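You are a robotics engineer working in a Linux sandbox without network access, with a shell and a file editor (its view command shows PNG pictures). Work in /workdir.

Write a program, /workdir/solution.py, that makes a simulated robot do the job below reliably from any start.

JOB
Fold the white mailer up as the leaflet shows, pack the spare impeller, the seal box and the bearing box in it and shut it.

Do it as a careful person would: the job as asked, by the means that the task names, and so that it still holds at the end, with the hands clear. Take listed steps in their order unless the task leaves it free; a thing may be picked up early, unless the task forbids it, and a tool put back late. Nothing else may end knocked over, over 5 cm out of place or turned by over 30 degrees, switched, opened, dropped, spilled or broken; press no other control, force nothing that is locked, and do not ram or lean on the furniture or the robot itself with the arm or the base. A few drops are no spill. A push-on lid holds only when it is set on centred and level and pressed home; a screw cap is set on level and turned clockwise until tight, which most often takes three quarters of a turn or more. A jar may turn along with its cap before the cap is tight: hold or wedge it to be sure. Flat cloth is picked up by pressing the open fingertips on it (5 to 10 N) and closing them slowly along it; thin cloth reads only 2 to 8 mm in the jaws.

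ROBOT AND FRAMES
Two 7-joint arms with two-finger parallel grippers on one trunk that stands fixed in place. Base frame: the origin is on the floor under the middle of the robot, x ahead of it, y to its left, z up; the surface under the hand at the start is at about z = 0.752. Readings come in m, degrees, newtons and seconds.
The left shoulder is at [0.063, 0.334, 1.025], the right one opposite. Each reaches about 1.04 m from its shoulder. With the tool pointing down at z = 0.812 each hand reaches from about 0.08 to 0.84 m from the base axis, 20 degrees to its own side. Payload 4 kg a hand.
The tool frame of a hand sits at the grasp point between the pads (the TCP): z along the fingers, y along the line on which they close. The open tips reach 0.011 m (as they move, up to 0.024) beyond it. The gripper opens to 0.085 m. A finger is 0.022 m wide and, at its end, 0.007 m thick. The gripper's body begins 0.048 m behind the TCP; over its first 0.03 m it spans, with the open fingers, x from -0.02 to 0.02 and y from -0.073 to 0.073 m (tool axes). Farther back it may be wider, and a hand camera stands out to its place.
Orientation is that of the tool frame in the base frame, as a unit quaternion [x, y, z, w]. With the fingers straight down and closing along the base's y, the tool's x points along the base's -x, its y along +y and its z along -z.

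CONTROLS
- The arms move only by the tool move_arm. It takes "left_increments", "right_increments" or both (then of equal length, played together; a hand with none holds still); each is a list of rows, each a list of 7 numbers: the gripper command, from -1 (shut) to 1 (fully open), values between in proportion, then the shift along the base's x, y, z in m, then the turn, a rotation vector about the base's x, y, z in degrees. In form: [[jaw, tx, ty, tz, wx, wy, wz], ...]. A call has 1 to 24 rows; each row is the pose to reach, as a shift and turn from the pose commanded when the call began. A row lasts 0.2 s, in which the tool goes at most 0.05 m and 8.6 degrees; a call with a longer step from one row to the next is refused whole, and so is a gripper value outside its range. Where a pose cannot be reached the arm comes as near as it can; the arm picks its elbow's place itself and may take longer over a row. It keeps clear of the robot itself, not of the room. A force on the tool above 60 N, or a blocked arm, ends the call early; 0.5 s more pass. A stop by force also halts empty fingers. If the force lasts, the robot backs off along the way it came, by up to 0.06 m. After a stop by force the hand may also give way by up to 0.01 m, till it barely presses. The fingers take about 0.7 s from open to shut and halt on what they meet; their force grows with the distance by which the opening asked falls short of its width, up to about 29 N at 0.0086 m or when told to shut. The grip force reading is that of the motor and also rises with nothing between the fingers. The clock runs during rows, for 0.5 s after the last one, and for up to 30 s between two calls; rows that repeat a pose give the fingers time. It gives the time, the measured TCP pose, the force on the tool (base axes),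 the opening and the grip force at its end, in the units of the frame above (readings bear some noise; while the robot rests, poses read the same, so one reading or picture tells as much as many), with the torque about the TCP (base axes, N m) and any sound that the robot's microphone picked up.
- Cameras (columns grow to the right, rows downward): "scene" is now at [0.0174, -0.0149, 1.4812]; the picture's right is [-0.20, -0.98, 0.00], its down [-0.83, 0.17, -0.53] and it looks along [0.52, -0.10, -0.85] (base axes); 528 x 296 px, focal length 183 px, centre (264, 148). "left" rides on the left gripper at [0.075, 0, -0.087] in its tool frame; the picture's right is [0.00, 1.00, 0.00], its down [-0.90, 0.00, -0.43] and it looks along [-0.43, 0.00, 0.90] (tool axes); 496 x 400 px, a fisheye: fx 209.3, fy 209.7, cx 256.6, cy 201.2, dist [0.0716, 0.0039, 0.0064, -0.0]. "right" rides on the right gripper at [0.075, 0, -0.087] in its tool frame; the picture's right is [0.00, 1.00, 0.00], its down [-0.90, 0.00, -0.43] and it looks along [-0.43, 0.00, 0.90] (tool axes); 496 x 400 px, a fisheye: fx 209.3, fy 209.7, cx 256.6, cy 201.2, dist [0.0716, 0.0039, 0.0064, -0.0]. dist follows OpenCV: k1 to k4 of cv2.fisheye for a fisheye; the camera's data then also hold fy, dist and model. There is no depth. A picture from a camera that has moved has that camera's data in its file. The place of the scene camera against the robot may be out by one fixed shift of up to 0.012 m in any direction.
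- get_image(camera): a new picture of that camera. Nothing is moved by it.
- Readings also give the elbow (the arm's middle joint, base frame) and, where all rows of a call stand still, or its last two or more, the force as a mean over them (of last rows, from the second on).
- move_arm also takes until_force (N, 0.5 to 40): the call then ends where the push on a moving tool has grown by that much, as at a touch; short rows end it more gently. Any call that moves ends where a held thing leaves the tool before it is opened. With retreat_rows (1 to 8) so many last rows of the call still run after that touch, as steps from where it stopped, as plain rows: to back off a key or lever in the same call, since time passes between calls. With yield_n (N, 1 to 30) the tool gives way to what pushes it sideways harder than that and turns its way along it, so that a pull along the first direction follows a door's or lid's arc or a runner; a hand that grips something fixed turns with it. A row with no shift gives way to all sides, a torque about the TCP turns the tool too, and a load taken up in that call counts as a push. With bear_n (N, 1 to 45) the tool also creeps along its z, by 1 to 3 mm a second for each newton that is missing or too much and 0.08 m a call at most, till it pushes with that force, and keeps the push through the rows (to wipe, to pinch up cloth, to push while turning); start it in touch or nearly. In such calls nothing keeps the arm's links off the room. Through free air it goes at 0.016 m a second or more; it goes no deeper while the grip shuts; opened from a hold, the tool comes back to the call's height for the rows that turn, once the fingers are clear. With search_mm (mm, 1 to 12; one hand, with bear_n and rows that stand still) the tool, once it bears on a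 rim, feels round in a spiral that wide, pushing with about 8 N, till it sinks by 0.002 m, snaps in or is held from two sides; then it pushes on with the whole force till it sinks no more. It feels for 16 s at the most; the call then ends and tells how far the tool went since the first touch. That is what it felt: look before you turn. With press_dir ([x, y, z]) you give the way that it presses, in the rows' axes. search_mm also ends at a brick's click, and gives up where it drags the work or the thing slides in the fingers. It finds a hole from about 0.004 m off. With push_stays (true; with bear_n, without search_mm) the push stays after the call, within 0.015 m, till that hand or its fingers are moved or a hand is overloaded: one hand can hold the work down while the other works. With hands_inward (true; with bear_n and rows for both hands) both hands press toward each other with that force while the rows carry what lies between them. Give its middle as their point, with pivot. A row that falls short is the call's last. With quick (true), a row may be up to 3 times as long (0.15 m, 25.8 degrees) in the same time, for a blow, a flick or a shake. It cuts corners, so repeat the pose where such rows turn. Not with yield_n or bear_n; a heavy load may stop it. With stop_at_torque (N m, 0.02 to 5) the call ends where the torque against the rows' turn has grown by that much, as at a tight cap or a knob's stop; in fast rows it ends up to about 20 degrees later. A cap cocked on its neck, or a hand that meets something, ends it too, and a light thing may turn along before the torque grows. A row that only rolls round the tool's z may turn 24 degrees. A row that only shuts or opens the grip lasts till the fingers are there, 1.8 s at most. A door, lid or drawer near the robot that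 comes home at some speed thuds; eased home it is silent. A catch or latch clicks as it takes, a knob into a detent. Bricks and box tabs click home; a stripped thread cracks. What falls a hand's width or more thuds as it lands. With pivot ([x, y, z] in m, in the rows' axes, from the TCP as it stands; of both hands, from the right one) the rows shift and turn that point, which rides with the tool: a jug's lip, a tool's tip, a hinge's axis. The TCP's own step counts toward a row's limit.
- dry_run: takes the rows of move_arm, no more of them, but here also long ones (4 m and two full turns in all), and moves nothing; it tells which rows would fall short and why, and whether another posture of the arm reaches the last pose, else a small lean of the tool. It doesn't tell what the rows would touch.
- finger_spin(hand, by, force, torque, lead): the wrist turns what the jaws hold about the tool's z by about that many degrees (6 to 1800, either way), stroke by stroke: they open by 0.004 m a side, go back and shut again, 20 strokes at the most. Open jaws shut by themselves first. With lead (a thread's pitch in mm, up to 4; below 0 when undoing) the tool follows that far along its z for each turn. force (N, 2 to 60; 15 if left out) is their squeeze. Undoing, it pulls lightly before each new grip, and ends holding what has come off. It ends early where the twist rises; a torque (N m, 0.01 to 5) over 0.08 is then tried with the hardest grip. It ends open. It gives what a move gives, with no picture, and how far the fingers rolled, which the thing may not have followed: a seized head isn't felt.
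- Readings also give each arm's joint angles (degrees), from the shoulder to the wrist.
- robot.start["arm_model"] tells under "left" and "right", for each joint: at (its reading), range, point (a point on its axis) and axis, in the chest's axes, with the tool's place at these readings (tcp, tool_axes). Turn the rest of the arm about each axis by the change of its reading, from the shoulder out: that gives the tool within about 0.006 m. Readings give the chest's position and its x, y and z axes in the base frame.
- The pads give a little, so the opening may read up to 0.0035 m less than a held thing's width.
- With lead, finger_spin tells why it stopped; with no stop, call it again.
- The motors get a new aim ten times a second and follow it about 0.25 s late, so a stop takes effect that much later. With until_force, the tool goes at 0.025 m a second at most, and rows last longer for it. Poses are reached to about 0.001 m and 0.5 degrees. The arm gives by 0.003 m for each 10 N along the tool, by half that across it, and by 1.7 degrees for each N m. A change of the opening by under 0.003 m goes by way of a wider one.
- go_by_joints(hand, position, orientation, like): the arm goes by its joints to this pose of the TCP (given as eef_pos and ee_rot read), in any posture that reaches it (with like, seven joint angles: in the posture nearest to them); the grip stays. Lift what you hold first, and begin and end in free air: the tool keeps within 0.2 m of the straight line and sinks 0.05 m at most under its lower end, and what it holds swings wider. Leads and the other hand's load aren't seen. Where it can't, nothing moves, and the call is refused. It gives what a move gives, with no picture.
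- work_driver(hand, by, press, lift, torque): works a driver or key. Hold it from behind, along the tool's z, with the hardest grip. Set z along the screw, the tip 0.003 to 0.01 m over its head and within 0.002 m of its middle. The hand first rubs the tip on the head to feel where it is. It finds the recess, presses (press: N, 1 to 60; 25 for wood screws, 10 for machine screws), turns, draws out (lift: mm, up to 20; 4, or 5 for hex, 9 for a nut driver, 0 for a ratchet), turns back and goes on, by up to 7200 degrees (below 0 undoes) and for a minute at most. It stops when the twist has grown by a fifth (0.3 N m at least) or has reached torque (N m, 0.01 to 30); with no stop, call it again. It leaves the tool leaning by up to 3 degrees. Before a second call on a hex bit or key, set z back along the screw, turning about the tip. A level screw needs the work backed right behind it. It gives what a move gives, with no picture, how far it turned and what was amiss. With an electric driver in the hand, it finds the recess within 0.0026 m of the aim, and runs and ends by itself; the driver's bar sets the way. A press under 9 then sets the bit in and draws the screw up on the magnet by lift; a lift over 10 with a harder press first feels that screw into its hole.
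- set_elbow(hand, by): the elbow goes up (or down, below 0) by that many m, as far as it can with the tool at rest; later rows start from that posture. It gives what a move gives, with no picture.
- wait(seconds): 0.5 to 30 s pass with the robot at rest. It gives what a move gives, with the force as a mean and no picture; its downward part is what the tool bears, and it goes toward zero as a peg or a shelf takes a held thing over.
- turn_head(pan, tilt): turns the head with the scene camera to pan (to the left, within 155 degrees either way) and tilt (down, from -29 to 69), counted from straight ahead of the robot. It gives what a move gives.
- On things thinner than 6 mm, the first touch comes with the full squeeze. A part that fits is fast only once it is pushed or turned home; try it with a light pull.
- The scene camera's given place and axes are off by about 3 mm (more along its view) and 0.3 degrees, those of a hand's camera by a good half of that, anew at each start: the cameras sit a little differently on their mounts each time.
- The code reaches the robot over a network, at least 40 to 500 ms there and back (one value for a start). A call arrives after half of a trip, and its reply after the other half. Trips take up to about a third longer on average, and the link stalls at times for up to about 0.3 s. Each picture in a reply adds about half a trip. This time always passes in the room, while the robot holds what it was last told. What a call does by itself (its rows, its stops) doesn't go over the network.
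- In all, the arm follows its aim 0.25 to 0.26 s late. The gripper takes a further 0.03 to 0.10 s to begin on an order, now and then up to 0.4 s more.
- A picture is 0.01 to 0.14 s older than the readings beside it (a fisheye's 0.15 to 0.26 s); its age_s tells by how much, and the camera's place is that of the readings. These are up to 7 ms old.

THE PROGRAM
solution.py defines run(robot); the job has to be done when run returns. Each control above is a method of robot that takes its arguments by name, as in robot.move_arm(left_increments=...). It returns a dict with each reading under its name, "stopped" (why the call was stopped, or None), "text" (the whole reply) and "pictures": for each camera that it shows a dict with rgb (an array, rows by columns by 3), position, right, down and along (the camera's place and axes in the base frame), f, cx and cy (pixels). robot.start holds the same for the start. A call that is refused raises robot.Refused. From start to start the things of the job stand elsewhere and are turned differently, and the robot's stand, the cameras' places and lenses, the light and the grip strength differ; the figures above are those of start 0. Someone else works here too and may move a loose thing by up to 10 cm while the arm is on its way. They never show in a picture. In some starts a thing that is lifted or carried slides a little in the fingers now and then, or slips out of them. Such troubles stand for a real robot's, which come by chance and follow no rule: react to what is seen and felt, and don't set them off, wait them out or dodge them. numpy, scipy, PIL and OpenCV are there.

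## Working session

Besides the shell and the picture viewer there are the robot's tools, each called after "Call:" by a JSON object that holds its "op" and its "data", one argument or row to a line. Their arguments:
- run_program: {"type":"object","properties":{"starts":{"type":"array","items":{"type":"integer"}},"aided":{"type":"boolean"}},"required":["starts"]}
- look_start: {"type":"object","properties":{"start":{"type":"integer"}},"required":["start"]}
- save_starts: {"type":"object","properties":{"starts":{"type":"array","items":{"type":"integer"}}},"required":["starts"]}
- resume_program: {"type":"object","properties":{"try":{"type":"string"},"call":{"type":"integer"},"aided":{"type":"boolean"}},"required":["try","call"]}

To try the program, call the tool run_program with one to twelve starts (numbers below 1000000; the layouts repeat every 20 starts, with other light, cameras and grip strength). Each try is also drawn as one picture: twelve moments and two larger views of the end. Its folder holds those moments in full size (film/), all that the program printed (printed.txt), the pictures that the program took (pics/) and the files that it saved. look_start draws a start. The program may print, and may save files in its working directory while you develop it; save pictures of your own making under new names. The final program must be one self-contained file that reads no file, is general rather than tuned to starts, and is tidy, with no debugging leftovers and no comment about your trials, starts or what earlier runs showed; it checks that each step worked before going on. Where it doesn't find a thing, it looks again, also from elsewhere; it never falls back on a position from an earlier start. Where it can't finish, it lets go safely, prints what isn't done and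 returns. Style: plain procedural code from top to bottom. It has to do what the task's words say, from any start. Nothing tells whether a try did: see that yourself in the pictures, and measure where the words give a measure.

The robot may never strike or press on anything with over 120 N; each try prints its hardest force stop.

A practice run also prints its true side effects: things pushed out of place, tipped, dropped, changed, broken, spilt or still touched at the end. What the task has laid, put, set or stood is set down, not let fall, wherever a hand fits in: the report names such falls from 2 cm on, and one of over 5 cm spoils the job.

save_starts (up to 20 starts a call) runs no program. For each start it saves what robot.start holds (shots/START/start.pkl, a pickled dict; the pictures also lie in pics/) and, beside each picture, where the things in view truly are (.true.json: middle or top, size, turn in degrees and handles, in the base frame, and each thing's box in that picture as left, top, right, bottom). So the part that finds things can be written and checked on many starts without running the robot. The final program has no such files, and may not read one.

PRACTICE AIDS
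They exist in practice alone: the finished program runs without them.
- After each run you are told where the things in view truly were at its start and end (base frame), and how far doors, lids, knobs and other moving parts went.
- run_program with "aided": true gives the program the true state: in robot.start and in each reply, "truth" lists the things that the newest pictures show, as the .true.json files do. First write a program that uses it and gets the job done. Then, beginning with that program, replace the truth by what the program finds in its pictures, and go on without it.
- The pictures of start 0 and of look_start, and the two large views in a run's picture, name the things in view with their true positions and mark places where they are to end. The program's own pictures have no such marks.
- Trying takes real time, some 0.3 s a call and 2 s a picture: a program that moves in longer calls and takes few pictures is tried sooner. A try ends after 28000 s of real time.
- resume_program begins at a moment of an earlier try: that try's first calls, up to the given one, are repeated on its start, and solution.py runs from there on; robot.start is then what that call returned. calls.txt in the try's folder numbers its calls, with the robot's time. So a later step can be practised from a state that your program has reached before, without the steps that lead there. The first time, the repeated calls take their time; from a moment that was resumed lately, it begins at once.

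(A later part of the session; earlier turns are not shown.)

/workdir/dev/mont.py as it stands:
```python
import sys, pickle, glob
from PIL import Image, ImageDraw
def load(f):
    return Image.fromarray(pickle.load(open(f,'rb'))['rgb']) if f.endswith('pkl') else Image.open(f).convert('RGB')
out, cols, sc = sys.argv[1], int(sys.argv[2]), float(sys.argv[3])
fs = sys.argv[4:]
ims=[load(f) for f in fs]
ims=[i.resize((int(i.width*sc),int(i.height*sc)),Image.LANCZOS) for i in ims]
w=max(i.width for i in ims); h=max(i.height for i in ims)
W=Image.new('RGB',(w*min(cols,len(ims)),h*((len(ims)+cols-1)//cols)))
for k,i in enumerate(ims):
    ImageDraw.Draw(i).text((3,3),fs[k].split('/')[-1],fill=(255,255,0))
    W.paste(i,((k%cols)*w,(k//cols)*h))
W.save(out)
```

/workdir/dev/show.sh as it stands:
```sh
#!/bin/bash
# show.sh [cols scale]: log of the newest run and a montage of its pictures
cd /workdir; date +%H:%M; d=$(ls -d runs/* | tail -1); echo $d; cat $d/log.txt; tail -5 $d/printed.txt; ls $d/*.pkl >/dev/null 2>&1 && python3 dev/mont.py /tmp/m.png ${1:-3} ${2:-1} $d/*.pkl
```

Call:
{"op": "resume_program", "data": {
  "try": "033_start14",
  "call": 190,
  "aided": true
}}

```text
start 14: the program ran to its end; ended at 438 s after 42 calls; force stops 0; side effects: none; picture: runs/035_start14/film.png
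truly, at the start (base frame, m): white mailer middle [0.436, -0.028, 0.753], turned -81.0 degrees; spare impeller middle [0.352, 0.368, 0.76], turned 37.0 degrees; white mailer inside top [0.44, -0.027, 0.755], turned -81.0 degrees; seal box middle [0.596, -0.29, 0.76], turned -121.0 degrees; bearing box middle [0.35, -0.283, 0.76], turned 121.0 degrees; white mailer right inner wall middle [0.469, -0.237, 0.753], turned to 0.0 degrees (shut 90.0, open 0.0); white mailer right wall top middle [0.463, -0.197, 0.753], turned to 0.0 degrees (shut 90.0, open 0.0); white mailer right outer wall middle [0.457, -0.157, 0.753], turned to -0.0 degrees (shut 90.0, open 0.0); white mailer right back ear middle [0.54, -0.125, 0.753], turned to 0.0 degrees (shut 90.0, open 0.0); white mailer left wall top middle [0.409, 0.142, 0.753], turned to 0.0 degrees (shut 90.0, open 0.0); white mailer left inner wall middle [0.403, 0.181, 0.753], turned to 0.0 degrees (shut 90.0, open 0.0); white mailer left outer wall middle [0.416, 0.102, 0.753], turned to -0.0 degrees (shut 90.0, open 0.0); white mailer right front ear middle [0.367, -0.153, 0.753], turned to -0.0 degrees (shut 90.0, open 0.0); white mailer left back ear middle [0.505, 0.097, 0.753], turned to 0.0 degrees (shut 90.0, open 0.0); white mailer right lid wing middle [0.626, -0.109, 0.753], turned to 0.0 degrees (shut 90.0, open 0.0); white mailer left front ear middle [0.332, 0.07, 0.753], turned to -0.0 degrees (shut 90.0, open 0.0)
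truly, at the end (base frame, m): white mailer middle [0.457, 0.001, 0.753], turned -91.0 degrees; spare impeller middle [0.352, 0.368, 0.76], turned 37.0 degrees; white mailer inside top [0.461, 0.001, 0.755], turned -91.0 degrees; seal box middle [0.596, -0.29, 0.76], turned -121.0 degrees; bearing box middle [0.35, -0.283, 0.76], turned 121.0 degrees; white mailer left lid wing middle [0.497, 0.083, 0.879], turned to 88.8 degrees (shut 90.0, open 0.0); white mailer right lid wing middle [0.494, -0.083, 0.879], turned to 88.3 degrees (shut 90.0, open 0.0); white mailer left wall top middle [0.459, 0.091, 0.829], turned to 82.9 degrees (shut 90.0, open 0.0); white mailer right wall top middle [0.455, -0.09, 0.829], turned to 83.4 degrees (shut 90.0, open 0.0); white mailer tuck flap middle [0.498, 0.0, 0.941], turned to 71.0 degrees (shut 90.0, open 0.0); white mailer left outer wall middle [0.459, 0.094, 0.791], turned to 89.7 degrees (shut 90.0, open 0.0); white mailer right outer wall middle [0.455, -0.093, 0.791], turned to 89.7 degrees (shut 90.0, open 0.0); white mailer left inner wall middle [0.458, 0.087, 0.793], turned to 96.5 degrees (shut 90.0, open 0.0); white mailer right inner wall middle [0.455, -0.086, 0.793], turned to 96.0 degrees (shut 90.0, open 0.0); white mailer left back ear middle [0.492, 0.09, 0.792], turned to 89.4 degrees (shut 90.0, open 0.0); white mailer right front ear middle [0.426, -0.089, 0.79], turned to 89.5 degrees (shut 90.0, open 0.0)
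truly, parts that move: white mailer right inner wall turns from 90 (shut) to 0 (open) degrees: 0 at the start, 0 to 96 on the way, 96 at the end; white mailer right wall top turns from 90 (shut) to 0 (open) degrees: 0 at the start, 0 to 83.7 on the way, 83.4 at the end; white mailer right outer wall turns from 90 (shut) to 0 (open) degrees: -0 at the start, -0 to 89.7 on the way, 89.7 at the end; white mailer right back ear turns from 90 (shut) to 0 (open) degrees: 0 at the start, 0 to 0 on the way, 0 at the end; white mailer left wall top turns from 90 (shut) to 0 (open) degrees: 0 at the start, 0 to 82.9 on the way, 82.9 at the end; white mailer left inner wall turns from 90 (shut) to 0 (open) degrees: 0 at the start, 0 to 96.6 on the way, 96.5 at the end; white mailer left outer wall turns from 90 (shut) to 0 (open) degrees: -0 at the start, -0 to 90.3 on the way, 89.7 at the end; white mailer right front ear turns from 90 (shut) to 0 (open) degrees: -0 at the start, -0 to 89.5 on the way, 89.5 at the end
```

```bash
cd /workdir; bash dev/show.sh 3 0.7 | sed -E 's/ (l|r)(fe|be|iw|ow|wt)=[-0-9]+//g; s/L\([^)]*\)F\([^)]*\)g?[0-9.]*//'
```

```text
18:22
runs/035_start14
press    R(6,52,212)F(-0,0,0)g50.2 | (-1,-0,2) y-91 t0 bw=91 fw=90 llw=89 rlw=88 tf=-1 #3
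pinch    R(6,52,212)F(1,-0,1)g2.8 | (-1,-0,2) y-91 t0 bw=90 fw=90 llw=89 lid=-1 rlw=88 #4
(97, 25)  R(5,52,210)F(1,-2,1)g3.2 | (-1,-0,2) y-91 t0 bw=85 fw=90 llw=89 lid=3 rlw=88 tf=19 #5
(108, 55)  R(6,61,202)F(2,-2,5)g2.8 | (-1,-0,2) y-91 t0 bw=82 fw=90 llw=89 lid=-5 rlw=88 tf=49 #6
(120, 85)  R(6,72,187)F(1,-1,7)g2.8 | (-1,-0,1) y-91 t0 bw=82 fw=90 llw=89 lid=-16 rlw=88 tf=79 #7
(128, 105)  R(6,81,174)F(0,1,7)g3.3 | (-1,-0,1) y-91 t0 bw=82 fw=90 llw=89 lid=-24 rlw=88 tf=100 #8
(132, 115)  R(5,86,166)F(0,1,8)g3.3 | (-1,-0,1) y-91 t0 bw=82 fw=90 llw=89 lid=-28 rlw=88 tf=110 #9
(120, 90)  R(5,71,184)F(-0,1,4)g3.3 | (-1,-0,1) y-91 t0 bw=82 fw=90 llw=89 lid=-17 rlw=88 tf=86 #11
(105, 68)  R(5,49,196)F(-2,1,2)g3.3 | (-1,-0,1) y-91 t0 bw=82 fw=90 llw=89 lid=-2 rlw=88 tf=63 #12
open     R(6,49,195)F(0,-0,1)g40.2 | (-1,-0,2) y-91 t0 bw=82 fw=90 llw=89 lid=-7 rlw=88 tf=56 #13
out      R(23,-1,233)F(0,-0,-0)g40.2 | (-1,-0,1) y-91 t0 bw=82 fw=90 llw=89 lid=-7 rlw=88 tf=56 #14
over     R(-25,51,261)F(1,-0,1) | (-1,-0,2) y-91 t0 bw=82 fw=90 llw=89 lid=-7 rlw=88 tf=56 #15
(102, 62)  R(-24,45,209)F(0,-1,1) | (-1,-0,1) y-91 t0 bw=82 fw=90 llw=89 lid=-12 rlw=88 tf=76 #17
(95, 72)  R(-24,23,200)F(0,0,-0) | (-1,-0,1) y-91 t0 bw=82 fw=90 llw=89 lid=-4 rlw=88 tf=81 #18
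(85, 88)  R(-24,-2,177)F(-0,-0,2) | (-1,-0,1) y-91 t0 bw=82 fw=90 llw=89 lid=7 rlw=88 tf=92 #19
(75, 102)  R(-24,-16,159)F(0,-0,2) | (-1,-0,1) y-91 t0 bw=84 fw=90 llw=89 lid=14 rlw=88 tf=101 #20
(66, 114)  R(-24,-24,142)F(-0,-1,3) | (-1,-0,1) y-91 t0 bw=89 fw=90 llw=89 lid=14 rlw=88 tf=115 #21
(56, 118)  R(-25,-32,125)F(1,-0,0) | (-1,-0,2) y-91 t0 bw=89 fw=90 llw=89 rlw=88 tf=63 #23
(46, 118)  R(-24,-39,110)F(0,-0,-0) | (-1,-0,1) y-91 t0 bw=89 fw=90 llw=89 lid=1 rlw=88 tf=64 #24
(40, 118)  R(-24,-43,100)F(0,0,1) | (-1,-0,1) y-91 t0 bw=89 fw=90 llw=89 lid=1 rlw=88 tf=73 #26
(35, 117)  R(-25,-45,91)F(0,-0,1) | (-1,-0,1) y-91 t0 bw=89 fw=90 llw=89 lid=1 rlw=88 tf=80 #27
off      R(-14,12,155)F(-0,0,-1) | (-1,1,1) y-91 t0 bw=83 fw=90 llw=89 lid=-4 rlw=88 tf=59 #29
g30      R(-14,-14,124)F(-1,1,0) | (-1,1,1) y-91 t0 bw=83 fw=90 llw=89 lid=-2 rlw=88 tf=58 #30
g20      R(-14,-21,110)F(-1,0,0) | (-1,1,1) y-91 t0 bw=83 fw=90 llw=89 lid=-2 rlw=88 tf=66 #31
g10      R(-14,-26,95)F(-0,-1,1) | (-1,1,1) y-91 t0 bw=83 fw=90 llw=89 lid=-2 rlw=88 tf=80 #32
g3       R(-15,-27,84)F(0,-0,1) | (-1,1,1) y-91 t0 bw=83 fw=90 llw=89 lid=-2 rlw=88 tf=90 #33
g0       R(-15,-28,79)F(-1,-1,1) | (-1,1,1) y-91 t0 bw=83 fw=90 llw=89 lid=-1 rlw=88 tf=93 #34
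press    R(-15,-28,64)F(-0,-1,2) | (-1,1,1) y-91 t0 bw=83 fw=90 llw=89 tf=107 #35
wait     R(-15,-28,50)F(-0,-1,2) | (-1,1,1) y-91 t0 bw=82 fw=90 llw=89 lid=2 tf=122 #36
rel      R(-13,-28,84)F(0,0,1) | (-1,1,1) y-91 t0 bw=82 fw=90 llw=89 lid=1 rlw=88 tf=87 #37
   STOP stopped in row 1 (left hand): the held thing left the tool; the commanded pose is now the measured one
   resync left 17 (4,31,-12,110,-26,38,-83)
wait     R(200,1,200)F(0,-1,0) | (-1,1,1) y-91 t0 llw=89 lid=1 rlw=88 tf=71 #40
```

```bash
cd /workdir && ls && cat dev/lib1.py
```

```text
dev
pics
runs
shots
solution.py
start0
import numpy as np, cv2, pickle
from scipy.spatial.transform import Rotation as Rot
np.set_printoptions(precision=1, suppress=True, linewidth=160)
HANDS = ("left", "right")
DOWN = Rot.from_quat([0, 1, 0, 0])
TABLE = 752.0
S = {}
class Short(Exception): pass
def run(robot):
    try: main(robot)
    except Short: rep('SHORT'); snap('scene')
def print(*a):
    with open("log.txt", "a") as f: f.write(" ".join(str(x) for x in a) + "\n")
def fm(v, k=1): return "(" + ",".join("%.*f" % (k, x) for x in v) + ")"
sind = lambda a: np.sin(np.radians(a))
cosd = lambda a: np.cos(np.radians(a))
def turn(p, a):
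    p = np.array(p, float); x, y = p[..., 0].copy(), p[..., 1].copy()
    p[..., 0] = x * cosd(a) - y * sind(a); p[..., 1] = x * sind(a) + y * cosd(a)
    return p
def setbox(x, y, yaw): S["box"] = np.array([x, y, yaw], float)
def W(p): return turn(p, S["box"][2]) + [S["box"][0], S["box"][1], TABLE]
def Binv(p): return turn(np.array(p) - [S["box"][0], S["box"][1], TABLE], -S["box"][2])
def dirw(d):
    d = turn(d, S["box"][2]); return [float(x) for x in d / np.linalg.norm(d)]
def tiplen(gap): return (np.sqrt(57.1**2 - (gap / 2 - 5.0) ** 2) - 43) * 0.94 + 11
def rot(q): return Rot.from_rotvec([-q[4], q[3], 0], degrees=True) * Rot.from_euler("z", q[5], degrees=True) * DOWN
def tcp(q): return q[:3] - rot(q).apply([0, 0, tiplen(q[6])])
def P(p, lean=(0, 0), roll=0, gap=0, n=None, off=None):
    """tips' middle at p (box frame); n: the foremost corner along n is level with p; roll 0: camera to -v"""
    q = np.r_[W(p), turn(lean, S["box"][2]), roll + S["box"][2] + 90, gap]
    if n is not None:
        n = np.array(dirw(n)); t = rot(q).inv().apply(n)
        q[:3] -= n * (11 * abs(t[0]) + (7 + gap / 2) * abs(t[1]))
    if off is not None: q[:3] -= rot(q).apply(off)
    return q
DN = (0, 0, -1)
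def measured(h):
    r = S["r"]; R = Rot.from_quat(r[h + "_ee_rot"]); gap = max(0.0, r[h + "_finger_gap"] * 1000)
    up = -R.apply([0, 0, 1]); lean = up[:2] / (np.hypot(*up[:2]) + 1e-9) * np.degrees(np.arccos(np.clip(up[2], -1, 1)))
    psi = (Rot.from_rotvec([-lean[1], lean[0], 0], degrees=True).inv() * R * DOWN.inv()).as_rotvec(degrees=True)[2]
    s = 1 if h == "left" else -1
    near = S[h][5] if h in S else s * (145 - r[h + "_joint angles"][6])
    psi += 360 * round((near - psi) / 360)
    return np.r_[np.array(r[h + "_eef_pos"]) * 1000 + R.apply([0, 0, tiplen(gap)]), lean, psi, min(gap, 85)]
def sync(h):
    q = measured(h)
    if h in S:
        q[:3] += rot(q).apply([0, 0, tiplen(S[h][6]) - tiplen(q[6])]); q[6] = S[h][6]
    S[h] = q
def note(r):
    S["r"] = dict(S.get("r", {}), **{k: v for k, v in r.items() if k != "truth"})
    S["T"] = {t["name"].replace("white mailer ", ""): t for t in (r.get("truth") or [])}
def begin(robot):
    S.clear(); S["robot"] = robot; S["n"] = 0; note(robot.start); S["unsure"] = set(HANDS)
    for h in HANDS: sync(h)
    setbox(450, 0, -90)
def truebox():
    m = S["T"]["white mailer"]; setbox(m["centre"][0] * 1000, m["centre"][1] * 1000, m["yaw"])
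def rep(tag="", show=HANDS):
    r = S["r"]; s = "%-7s" % tag
    for h in show:
        q = measured(h)
        s += " %s%sF%s" % (h[0].upper(), fm(Binv(q[:3]), 0), fm(turn(r[h + "_ft_force"], -S["box"][2]), 0))
        if q[6] > 0.5: s += "g%.1f" % q[6]
    T = S["T"]
    if T:
        m = T.get("white mailer")
        s += " | " + ("%s y%.0f t%.0f " % (fm(Binv(np.array(m["centre"]) * 1000), 0), m["yaw"], m["tilt"]) if m else "") + " ".join("%s=%.0f" % ("".join(w[0] for w in n.split()) if n != "lid" else n, t["now"]) for n, t in sorted(T.items()) if abs(t.get("now", 0)) > 0.6)
    print(s + " #%d" % S.get("calls", 0))
def called(): S["calls"] = S.get("calls", 0) + 1
def snap(cam, name=None):
    r = S["robot"].get_image(camera=cam); called()
    p = r["pictures"][cam]; S["n"] += 1; note(r)
    pickle.dump(dict(p, truth=r.get("truth"), r={k: v for k, v in S["r"].items() if k not in ("pictures", "truth")}), open("%03d_%s_%s.pkl" % (S["n"], name or "", cam), "wb"))
    return p
def after(r):
    note(r); called()
    extra = [l for l in r["text"].split("\n") if not l.startswith(("t:", "left", "right", "chest", "head", "stops so far", "stopped"))]
    with open("full.txt", "a") as f: f.write("%d %.1f %s %s\n" % (S["calls"], r["t"], fm(r["left_joint angles"], 0), fm(r["right_joint angles"], 0)))
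    if extra: print("   TEXT", extra)
    if r["stopped"]: print("   STOP", r["stopped"])
def go(v=45, w=8, hold=0, **kw):
    tg = {h: np.atleast_2d(kw.pop(h)) for h in HANDS if h in kw}
    path = {h: [S[h]] for h in tg}
    for i in range(max(len(t) for t in tg.values())):
        nx = {h: t[min(i, len(t) - 1)] for h, t in tg.items()}
        n = 1
        for h in tg:
            d = nx[h] - path[h][-1]; ang = np.hypot(*d[3:5]) * 1.0 + abs(d[5]) if np.hypot(*d[3:5]) > 0.5 and np.hypot(*nx[h][3:5]) + np.hypot(*path[h][-1][3:5]) > 60 else np.linalg.norm(d[3:6]) * 1.05
            n = max(n, int(np.ceil((np.linalg.norm(d[:3]) + 0.4 * np.hypot(*d[3:5])) / v)), int(np.ceil(ang / w)))
        for h in tg: path[h] += list(np.linspace(path[h][-1], nx[h], n + 1)[1:])
    path = {h: L[1:] + [L[-1]] * hold for h, L in path.items()}
    for i in range(0, len(next(iter(path.values()))), 24):
        a = {h + "_increments": [[float(q[6] / 42.5 - 1)] + [float(x) for x in (tcp(q) - tcp(S[h])) / 1000] + [float(x) for x in (rot(q) * rot(S[h]).inv()).as_rotvec(degrees=True)] for q in L[i:i + 24]] for h, L in path.items()}
        r = S["robot"].move_arm(**a, **kw); after(r)
        for h, L in path.items():
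            S[h] = L[i:i + 24][-1]
            err = np.linalg.norm(tcp(S[h]) - np.array(r[h + "_eef_pos"]) * 1000)
            if r["stopped"] or kw.get("bear_n") or err > 16:
                if not kw.get("bear_n"): print("   resync", h, "%.0f" % err, fm(r[h + "_joint angles"], 0))
                if err > 25 and not kw.get("bear_n"): raise Short
                sync(h); S["unsure"].add(h)
            elif h in S["unsure"] and np.linalg.norm(r[h + "_ft_force"]) < 3 and S[h][2] > TABLE + 15:
                if err > 1.5: sync(h)
                S["unsure"].discard(h)
        if r["stopped"]: break
    return r
def joints(h, q, like=(-10, 30, -50, 88, 22, 76)):
    s = 1 if h == "left" else -1
    r = S["robot"].go_by_joints(hand=h, position=[float(x) for x in tcp(q) / 1000], orientation=[float(x) for x in rot(q).as_quat()], like=list(like) + [float(np.clip(145 - s * q[5], -170, 170))])
    after(r); g = S[h][6]; S[h] = np.array(q); S[h][:3] += rot(q).apply([0, 0, tiplen(g) - tiplen(q[6])]); S[h][6] = g; S["unsure"].discard(h)
def wait(s, tag="wait"):
    after(S["robot"].wait(seconds=s)); rep(tag)
def rel(h, d, gap=None):
    q = S[h].copy(); q[:3] += turn(d, S["box"][2])
    if gap is not None: q[6] = gap
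    return q
def ang(n): return S["T"].get(n, {}).get("now")
def press(h, f, d=DN, rows=4):
    return go(**{h: S[h]}, hold=rows - 1, bear_n=f, press_dir=dirw(d), push_stays=True)

def land(p, *a, **k):
    """eased descent onto p"""
    return [P(np.array(p, float) + [0, 0, dz], *a, **k) for dz in (45, 22, 9, 3, 0)]
def under(p, n, lean, roll, s=17, gap=0):
    """the shut fingers pass behind the point p of a panel with normal n, s from their tips"""
    q = P(p, lean, roll, gap); R = rot(q); nw = np.array(dirw(n)); t = R.inv().apply(nw)
    k = np.array([11 * np.clip(t[0] * 4, -1, 1), 7 * np.clip(t[1] * 4, -1, 1), -s])
    q[:3] -= R.apply(k) + 1.35 * nw
    return q
def release(h, d=(0, 0, 35)):
    go(**{h: rel(h, d)}); sync(h); S["unsure"].discard(h)
def tilted(q,s,a):
    """q carried along when the box is tipped by a about its side crease at -s"""
    R=Rot.from_rotvec(np.array(dirw([0,-s,0]))*a,degrees=True); c=W([-93.4*s,0,0])
    return pose(c+R.apply(q[:3]-c),R*rot(q),q[6],q[5])
def pose(tip,R,gap,near):
    up=-R.apply([0,0,1]); lean=up[:2]/(np.hypot(*up[:2])+1e-9)*np.degrees(np.arccos(np.clip(up[2],-1,1)))
    psi=(Rot.from_rotvec([-lean[1],lean[0],0],degrees=True).inv()*R*DOWN.inv()).as_rotvec(degrees=True)[2]
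    return np.r_[tip,lean,psi+360*round((near-psi)/360),gap]
def pinch(s,gap,z=45): return P([-25*s-(z-45)*0.3*s,-51.4,z],(-28*s,0),90*s,gap)
VS=-8
def raise_(s,th,r,le):
    n=np.array([-s*sind(th),0,cosd(th)]); p=np.array([s*(93.4+r*cosd(th)),VS,1.35+r*sind(th)])
    return P(p-1.35*n,(s*le,-6*th/90),-12*s*(le/52)**2,n=n)
def rollin(s,b,le,r=50,out=96.5,gap=None):
    p=np.array([93.4-7*sind(b/2)-r*sind(b)+1.35*cosd(b),76+7*cosd(b/2)+r*cosd(b)+1.35*sind(b)])
    k=7*np.clip((105-b)/30,0,1)
    y=np.array([cosd(le),-sind(le)]); p=p+k*y
    if gap is None: gap=(out-p[0])/y[0]
    p=p+y*gap/2
    return P([s*p[0],VS,p[1]],(s*le,-7),0,gap)
def ear(s,e,ph,r=33,z=17,le=54):
    n=np.array([-s*sind(ph),-e*cosd(ph),0])
    k=np.clip((ph-90)/50,0,1)*(e>0)
    return P(np.array([s*(90+r*cosd(ph)),e*(51.4-r*sind(ph)),z])-1.35*n,(s*le,-10*k),-10*s,n=n)
def ears(s):
    hp,hh=("right","left")[::s]
    H=(-8*s,-8)
    go(**{hh:[P([-90*s,-25,170],(-20*s,-10)),P([-10*s,-12,120],H),*land([0,-5,6],H,n=DN)], hp:[P([230*s,60,120],(40*s,0),-10*s),P([190*s,90,40],(54*s,0),-10*s)]})
    press(hh,20); rep("press")
    for e in(1,-1):
        go(**{hp:[P([180*s,92*e,25],(54*s,0),-10*s),P([125*s,92*e,18],(54*s,0),-10*s)]+[ear(s,e,a) for a in list(range(-30,91,15))+list(np.linspace(100,163+3*e,7))]},hold=12); rep("160")
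        go(**{hp:[ear(s,e,a) for a in range(145,64,-20)]+[P([175*s,20*e,25],(54*s,0),-10*s)]}); rep("out")
    go(**{hp:[P([220*s,-25,120],(30*s,0),-10*s)]})
    release(hh); go(**{hh:[P([-10*s,-12,120],H),P([-130*s,-25,170],(-20*s,-10))]}); rep("off")
def jaw(s,ui,zi,le,out=95.5):
    y=np.array([cosd(le),-sind(le)]); g=(out-ui-min(0,40*sind(le)))/y[0]; p=np.array([ui,zi])+y*g/2
    return P([s*p[0],VS,p[1]],(s*le,-7),0,g)
def side(s,back=True):
    hp,hh=("right","left")[::s]; LE=(52*s,0); RO=-12*s
    go(**{hh:[P([-90*s,-60,170],(-25*s,0),60*s,30),pinch(s,45,130),pinch(s,45,70),pinch(s,45)],hp:[P([240*s,-20,150],(30*s,0),RO)]})
    go(**{hh:pinch(s,0)},hold=3); rep("pinch")
    B=lambda u,v: P([u*s,v,105],(50*s,10),-10*s,n=(0,-1,0))
    if back:
        go(**{hp:[B(220,60),B(170,110),B(110,105),B(105,60)]}); go(**{hp:B(105,40)},v=6,hold=5); rep("pushbw")
        go(**{hp:[B(105,70),B(220,75)]})
    go(**{hp:[P([300*s,VS,70],LE,RO),P([290*s,VS,25],LE,RO)]}); rep("back")
    go(**{hh:tilted(pinch(s,0),s,10)},w=4); rep("tilt")
    go(**{hp:[P([245*s,VS,16],LE,RO),P([222*s,VS,16],LE,RO)]},v=25)
    go(**{hh:pinch(s,0),hp:P([222*s,VS,35],LE,RO)},w=4); rep("under")
    go(**{hp:[raise_(s,*a) for a in((30,130,52),(45,130,50),(60,130,45),(70,130,40),(80,130,35),(90,130,30))]},v=30); rep("90")
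    go(**{hp:[rollin(s,b,le,gap=g) for b,le,g in((20,28,15),(45,25,45),(70,20,62),(90,18,None),(110,14,None),(135,8,None),(150,2,None))]},v=15); rep("b150")
    for ui,zi,le in((66,27,-3),(70,26,-8),(73,27,-10),(76,29,-10),(80,31,-10),(84,33,-8),(87,33,0)):
        go(**{hp:jaw(s,ui,zi,le)},v=10); rep("u%d"%ui)
    go(**{hp:P([90*s,VS,32],(0,-7),0,7)},hold=2); rep("sq")
    for z in (26,20,14): go(**{hp:P([90*s,VS,z],(0,-7),0,7)},v=3); rep("down")
    go(**{hp:P([90*s,VS,20],(0,-7),0,30)},hold=3); rep("open")
    go(**{hp:[P([90*s,VS-8,110],(0,-7),0,30),P([90*s,VS-8,110],(0,-7),0,0),P([90*s,-5,90],(0,-7),0,0)]},hold=2)
    for z in (80,76,73): go(**{hp:P([88*s,-5,z],(0,-7),0,0,n=DN)},v=3); rep("top")
    go(**{hp:[P([90*s,VS-8,110],(0,-7),0,0),P([170*s,-40,170],(15*s,-7),0,0)]})
    go(**{hh:pinch(s,30)},hold=2); go(**{hh:[pinch(s,30,130),P([-150*s,-60,170],(-25*s,0),30*s,0)]}); rep("done"); snap("scene"); snap(hh)
def tuckpinch(s,gap,z=212): return P([20*s,51.4,z],(-25*s,0),90*s,gap)
def wingpose(s,ph,r=45,z=122):
    n=np.array([-s*sind(ph),-cosd(ph),0])
    return P(np.array([s*(81.5+r*cosd(ph)),51.4-r*sind(ph),z])-1.35*n,(54*s,-8*np.clip((ph-90)/50,0,1)),-10*s,n=n)
def wing(s,top=160):
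    hp,hh=("right","left")[::s]; LE=(54*s,0)
    go(**{hh:[P([-60*s,0,290],(-25*s,0),45*s,30),tuckpinch(s,55,275),tuckpinch(s,55)],hp:[P([240*s,40,160],(40*s,0),-10*s),P([200*s,100,130],LE,-10*s)]})
    go(**{hh:tuckpinch(s,0)},hold=3); rep("pinch")
    go(**{hp:[P([130*s,95,122],LE,-10*s)]+[wingpose(s,a) for a in range(-20,91,11)]}); rep("90")
    go(**{hp:[wingpose(s,a) for a in np.linspace(100,top,7)]},hold=12); rep("top")
    go(**{hp:[wingpose(s,a) for a in range(145,74,-14)]+[P([190*s,0,130],LE,-10*s)]}); rep("out")
    go(**{hh:tuckpinch(s,40)},hold=2)
    go(**{hh:[tuckpinch(s,40,285),P([-150*s,0,280],(-25*s,0),45*s,0)],hp:P([230*s,0,230],(30*s,0),-10*s)}); rep("off")
def rim(z,s=-1): return P([99*s,0,z],(22*s,0),-270*s,60)
def tuckpose(g,t,r=60,d=0,u=-25):
    e=g-t; m=np.array([0,sind(e),cosd(e)])
    return P(np.array([u,51.4-99.7*cosd(g)-r*cosd(e),76+99.7*sind(g)+r*sind(e)])+(1.35-d)*m,(22,np.interp(e,[-80,0,60],[-7,0,8])),0,n=-m)
def lidpose(g,r=80,u=-15,dz=0):
    m=np.array([0,sind(g),cosd(g)])
    return P(np.array([u,51.4-r*cosd(g),76+r*sind(g)])+(1.35+dz)*m,(10,0),0,n=-m)
def tuckgrip(g,t,gap,r=36):
    e=g-t; q=P([5+(r-36)*0.25,51.4,200],(14,0),-90,gap)
    R=Rot.from_rotvec(np.array(dirw([1,0,0]))*(90-e),degrees=True)
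    return pose(W([5+(r-36)*0.25,51.4-99.7*cosd(g)-r*cosd(e),76+99.7*sind(g)+r*sind(e)]),R*rot(q),gap,q[5])
def polar(R,a,lv,e):
    m=np.array([0,sind(e),cosd(e)])
    return P([-25,51.4-R*cosd(a),76+R*sind(a)],(22,lv),0,n=-m)
def crease():
    go(left=[P([-170,0,200],(-22,0),150,60),P([-170,0,200],(-22,0),270,60),rim(130),rim(100),rim(88),rim(83)],right=[tuckgrip(90,0,50,120),tuckgrip(90,0,50,100),tuckgrip(90,0,50)],w=8.4)
    press("left",25); rep("press")
    go(right=tuckgrip(90,0,0),hold=3); rep("pinch")
    for a in ((97,25),(108,55),(120,85),(128,105),(132,115)):
        go(right=tuckgrip(*a,0),w=6); rep(str(a))
    snap("scene")
    for a in ((120,90),(105,68)):
        go(right=tuckgrip(*a,0),w=6); rep(str(a))
    go(right=tuckgrip(105,68,40),hold=2); rep("open")
    go(right=[tuckgrip(105,68,40,100)]); rep("out")
    go(right=[P([30,-20,290],(22,-20),-40,0),P([-25,50,260],(22,0))]); rep("over"); snap("scene")
def shut():
    for a in ((102,62),(95,72),(85,88),(75,102),(66,114),(56,118),(46,118),(40,118),(35,117)):
        go(right=tuckpose(*a,44,1+(a[1]-62)/20),v=15); rep(str(a))
        if a[0] in(66,46,35): snap("left")
    go(right=[rel("right",[0,-20,5]),P([-15,-60,170],(10,0)),lidpose(40,dz=25)]); rep("off")
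    for g in (30,20,10,3,0):
        go(right=lidpose(g),v=10); rep("g%d"%g)
    press("right",15); rep("press"); wait(5)
    release("right"); rep("rel"); release("left",(-15,0,35)); go(right=P([200,0,200]),left=P([-200,0,200],(0,0),200,0)); wait(10); snap("scene"); snap("right")
```

```bash
cd /workdir && for f in e6 e9 e10 e11 e12 e13; do echo "#### $f"; cat dev/$f.py; done; cat dev/show.sh
```

```text
#### e6
def run(robot):
    begin(robot); truebox(); rep("start")
    joints("left", P([-150,-62,150])); joints("right", P([150,62,150])); rep("home")
    def cage(c, z): return dict(left=P([-138-7-c,-53.5-11-c,z]), right=P([138+7+c,53.5+11+c,z]))
    go(**cage(7,8)); go(**cage(7,-1),v=5); rep("down"); go(**cage(0.5,-1),v=4); rep("in")
    setbox(450,0,-90); go(**cage(0.5,-1),v=10,w=3); rep("moved")
    go(**cage(5,3)); go(**cage(5,120)); snap("scene"); rep("up"); truebox()
    U=-25; H=(25,20)
    go(right=[P([15,38,60],H,n=DN),P([15,38,5],H,n=DN)], left=[P([U,-131,120],n=(0,1,0)),P([U,-131,6],n=(0,1,0))])
    press("right",32); rep("press")
    go(left=P([U,-128,-2],n=(0,1,0)), v=5); 
    go(left=S["left"],hold=3,bear_n=15,press_dir=dirw([0,1,0])); rep("bear")
    go(left=[rel("left",[0,74.6*(1-cosd(t)),74.6*sind(t)]) for t in np.arange(3,55,3)], bear_n=15, press_dir=dirw([0,1,0])); rep("lift")
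    def at(th, r=60):
        n=np.array([0,sind(th),cosd(th)]); k=np.clip((th-54)/60,0,1)
        return P(np.array([U-25*k,-51.4-r*cosd(th),1.35+r*sind(th)])-1.35*n,(-20*k,-10*k),n=n)
    go(left=[at(62,70),at(70,66)]+[at(t) for t in np.arange(80,136,9)]); rep("134")
    for t in (140,144,148,152):
        go(left=at(t),v=4); rep(str(t))
    snap("scene"); snap("right")
    wait(15)
    go(left=[at(t) for t in np.arange(140,69,-10)]); rep("rel"); wait(3)
    go(left=[rel("left",[0,0,80]),P([-200,0,200])],right=[rel("right",[0,0,30]),P([150,0,150])]); snap("scene"); rep("end")
#### e9
def pt(th,U,r): return np.array([U,51.4+r*cosd(th),1.35+r*sind(th)])
def nn(th): return np.array([0,-sind(th),cosd(th)])
def main(robot):
    begin(robot); setbox(454,0,-91)
    def fw(ph,gap,r=45):
        a=0.45*ph
        return P([45,51.4-102.8*cosd(ph)+r*sind(a),1.35+102.8*sind(ph)+r*cosd(a)],(10,a),-90,gap)
    LE=(52,0); H=(-25,15); RO=-15
    go(right=[fw(0,40,130),fw(0,40,70),fw(0,40)], left=[P([-60,105,130],H,90),*land([-60,105,6],H,90,n=DN)])
    press("left",22)
    go(right=fw(0,0),hold=3); rep("pinch")
    go(right=[fw(a,0) for a in range(6,67,6)]); rep("66")
    go(right=[fw(a,0) for a in range(58,29,-7)]); release("left",(-15,10,35))
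    H=(-25,-10)
    go(left=[rel("left",[-40,0,70]),P([-130,40,150],(-30,0),45)]); rep("off")
    go(right=[fw(a,0) for a in range(21,-1,-7)],left=P([-100,0,130],H)); rep("0")
    go(left=[P([-55,-10,100],H),*land([-55,-10,6],H,n=DN)]); press("left",20); rep("press")
    go(right=fw(0,30),hold=2); rep("open")
    go(right=[fw(0,30,110),P([200,100,130],(35,0),-45),P([200,250,70],LE,RO),P([125,250,20],LE,RO)])
    go(right=[P([85,252,16],LE,RO),P([64,254,22],LE,RO)],v=25); rep("under"); snap("scene")
    def at(th,U,r,le): return under(pt(th,U,r),nn(th),le,RO,s=20) if U==78 else P(pt(th,U,r)-1.35*nn(th),le,RO,n=nn(th))
    go(right=[at(*a) for a in((20,78,208,LE),(30,78,208,(52,2)),(40,78,208,(52,4)))],v=30); rep("40")
    if (ang("back wall") or 50)<22: return
    UP=[at(*a) for a in((52,78,208,(52,6)),(65,78,208,(52,10)),(76,78,208,(52,12)),(88,55,200,(50,14)),(100,55,198,(50,16)))]
    go(right=UP,v=30); rep("100"); snap("scene")
    go(right=UP[::-1][1:],v=30); rep("52")
    H=(-45,0)
    release("left"); go(left=[P([-65,-15,110],(-30,0),n=DN),P([-150,-20,100],H,n=DN),*land([-150,-20,8],H,n=DN)]); rep("moved")
    press("left",20); rep("press")
    go(right=UP+[at(*a) for a in((112,55,192,(48,20)),(126,50,180,(35,24)))],v=30); rep("126")
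    go(right=[at(*a) for a in((127,40,140,(15,24)),(128,30,100,(5,22)),(129,30,62,(0,20)))],v=30); rep("129"); snap("scene")
    go(right=at(135,30,62,(0,15)),v=6); rep("135")
    for t in (143,148,152):
        go(right=at(t,30,62,(0,10)),v=4); rep(str(t))
    snap("scene")
    wait(15)
    go(right=[at(*a) for a in((135,30,62,(0,15)),(129,30,62,(0,20)),(127,30,100,(5,22)),(126,40,140,(15,24)),(123,50,180,(35,24)),(110,55,192,(48,20)),(95,55,198,(50,16)),(75,55,200,(50,14)))]); rep("rel"); wait(3)
    release("left",(-20,0,35))
    go(right=[rel("right",[90,10,20]),P([250,50,200])],left=[P([-230,-50,200])]); snap("scene"); rep("end")
#### e10
def ear(s,e,ph,r=33,z=17,le=54):
    n=np.array([-s*sind(ph),-e*cosd(ph),0])
    k=np.clip((ph-90)/50,0,1)*(e>0)
    return P(np.array([s*(90+r*cosd(ph)),e*(51.4-r*sind(ph)),z])-1.35*n,(s*le,-5*k),-10*s,n=n)
def main(robot):
    begin(robot); setbox(453,-1,-91)
    for s,hp,hh in((1,"right","left"),(-1,"left","right")):
        H=(-25*s,-10)
        go(**{hh:[P([-90*s,-20,170],H),P([-30*s,-10,110],H),*land([-15*s,-5,6],H,n=DN)], hp:[P([230*s,60,120],(40*s,0),-10*s),P([190*s,85,40],(54*s,0),-10*s)]})
        press(hh,20); rep("press")
        for e in(1,-1):
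            go(**{hp:[P([180*s,85*e,25],(54*s,0),-10*s),ear(s,e,-38)]}); rep("behind")
            go(**{hp:[ear(s,e,a) for a in range(-30,91,15)]}); rep("90")
            go(**{hp:[ear(s,e,a) for a in range(100,141,10)]}); rep("140"); snap("scene")
            wait(2)
            go(**{hp:[ear(s,e,a) for a in range(125,44,-20)]+[P([175*s,25*e,25],(54*s,0),-10*s)]}); rep("out")
        go(**{hp:[P([220*s,-25,120],(30*s,0),-10*s)]})
        release(hh); go(**{hh:[P([-30*s,-10,120],H),P([-180*s,-20,170],H)]}); rep("off"); snap("scene")
#### e11
def main(robot):
    begin(robot); setbox(453,2,-91)
    side(-1)
#### e12
def jaw(s,ui,zi,le,out=95.5):
    y=np.array([cosd(le),-sind(le)]); g=(out-ui-min(0,40*sind(le)))/y[0]; p=np.array([ui,zi])+y*g/2
    return P([s*p[0],VS,p[1]],(s*le,-7),0,g)
def main(robot):
    begin(robot); setbox(453,-1,-91); s=-1; hp="left"
    for ui,zi,le in((66,28,0),(70,26,-6),(73,27,-10),(76,29,-10),(79,31,-10),(82,33,-10),(85,34,-10),(87,34,-6),(88,32,0)):
        go(**{hp:jaw(s,ui,zi,le)},v=10,hold=1); rep("u%d"%ui)
    go(**{hp:P([90*s,VS,26],(0,-7),0,7)},hold=2,v=3); rep("down")
    snap("left"); snap("right")
    go(**{hp:P([90*s,VS,26],(0,-7),0,30)},hold=3); rep("open"); snap(hp)
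#### e13
def main(robot):
    begin(robot); setbox(456,0,-91)
    crease(); shut()
#!/bin/bash
# show.sh [cols scale]: log of the newest run and a montage of its pictures
cd /workdir; date +%H:%M; d=$(ls -d runs/* | tail -1); echo $d; cat $d/log.txt; tail -5 $d/printed.txt; ls $d/*.pkl >/dev/null 2>&1 && python3 dev/mont.py /tmp/m.png ${1:-3} ${2:-1} $d/*.pkl
```

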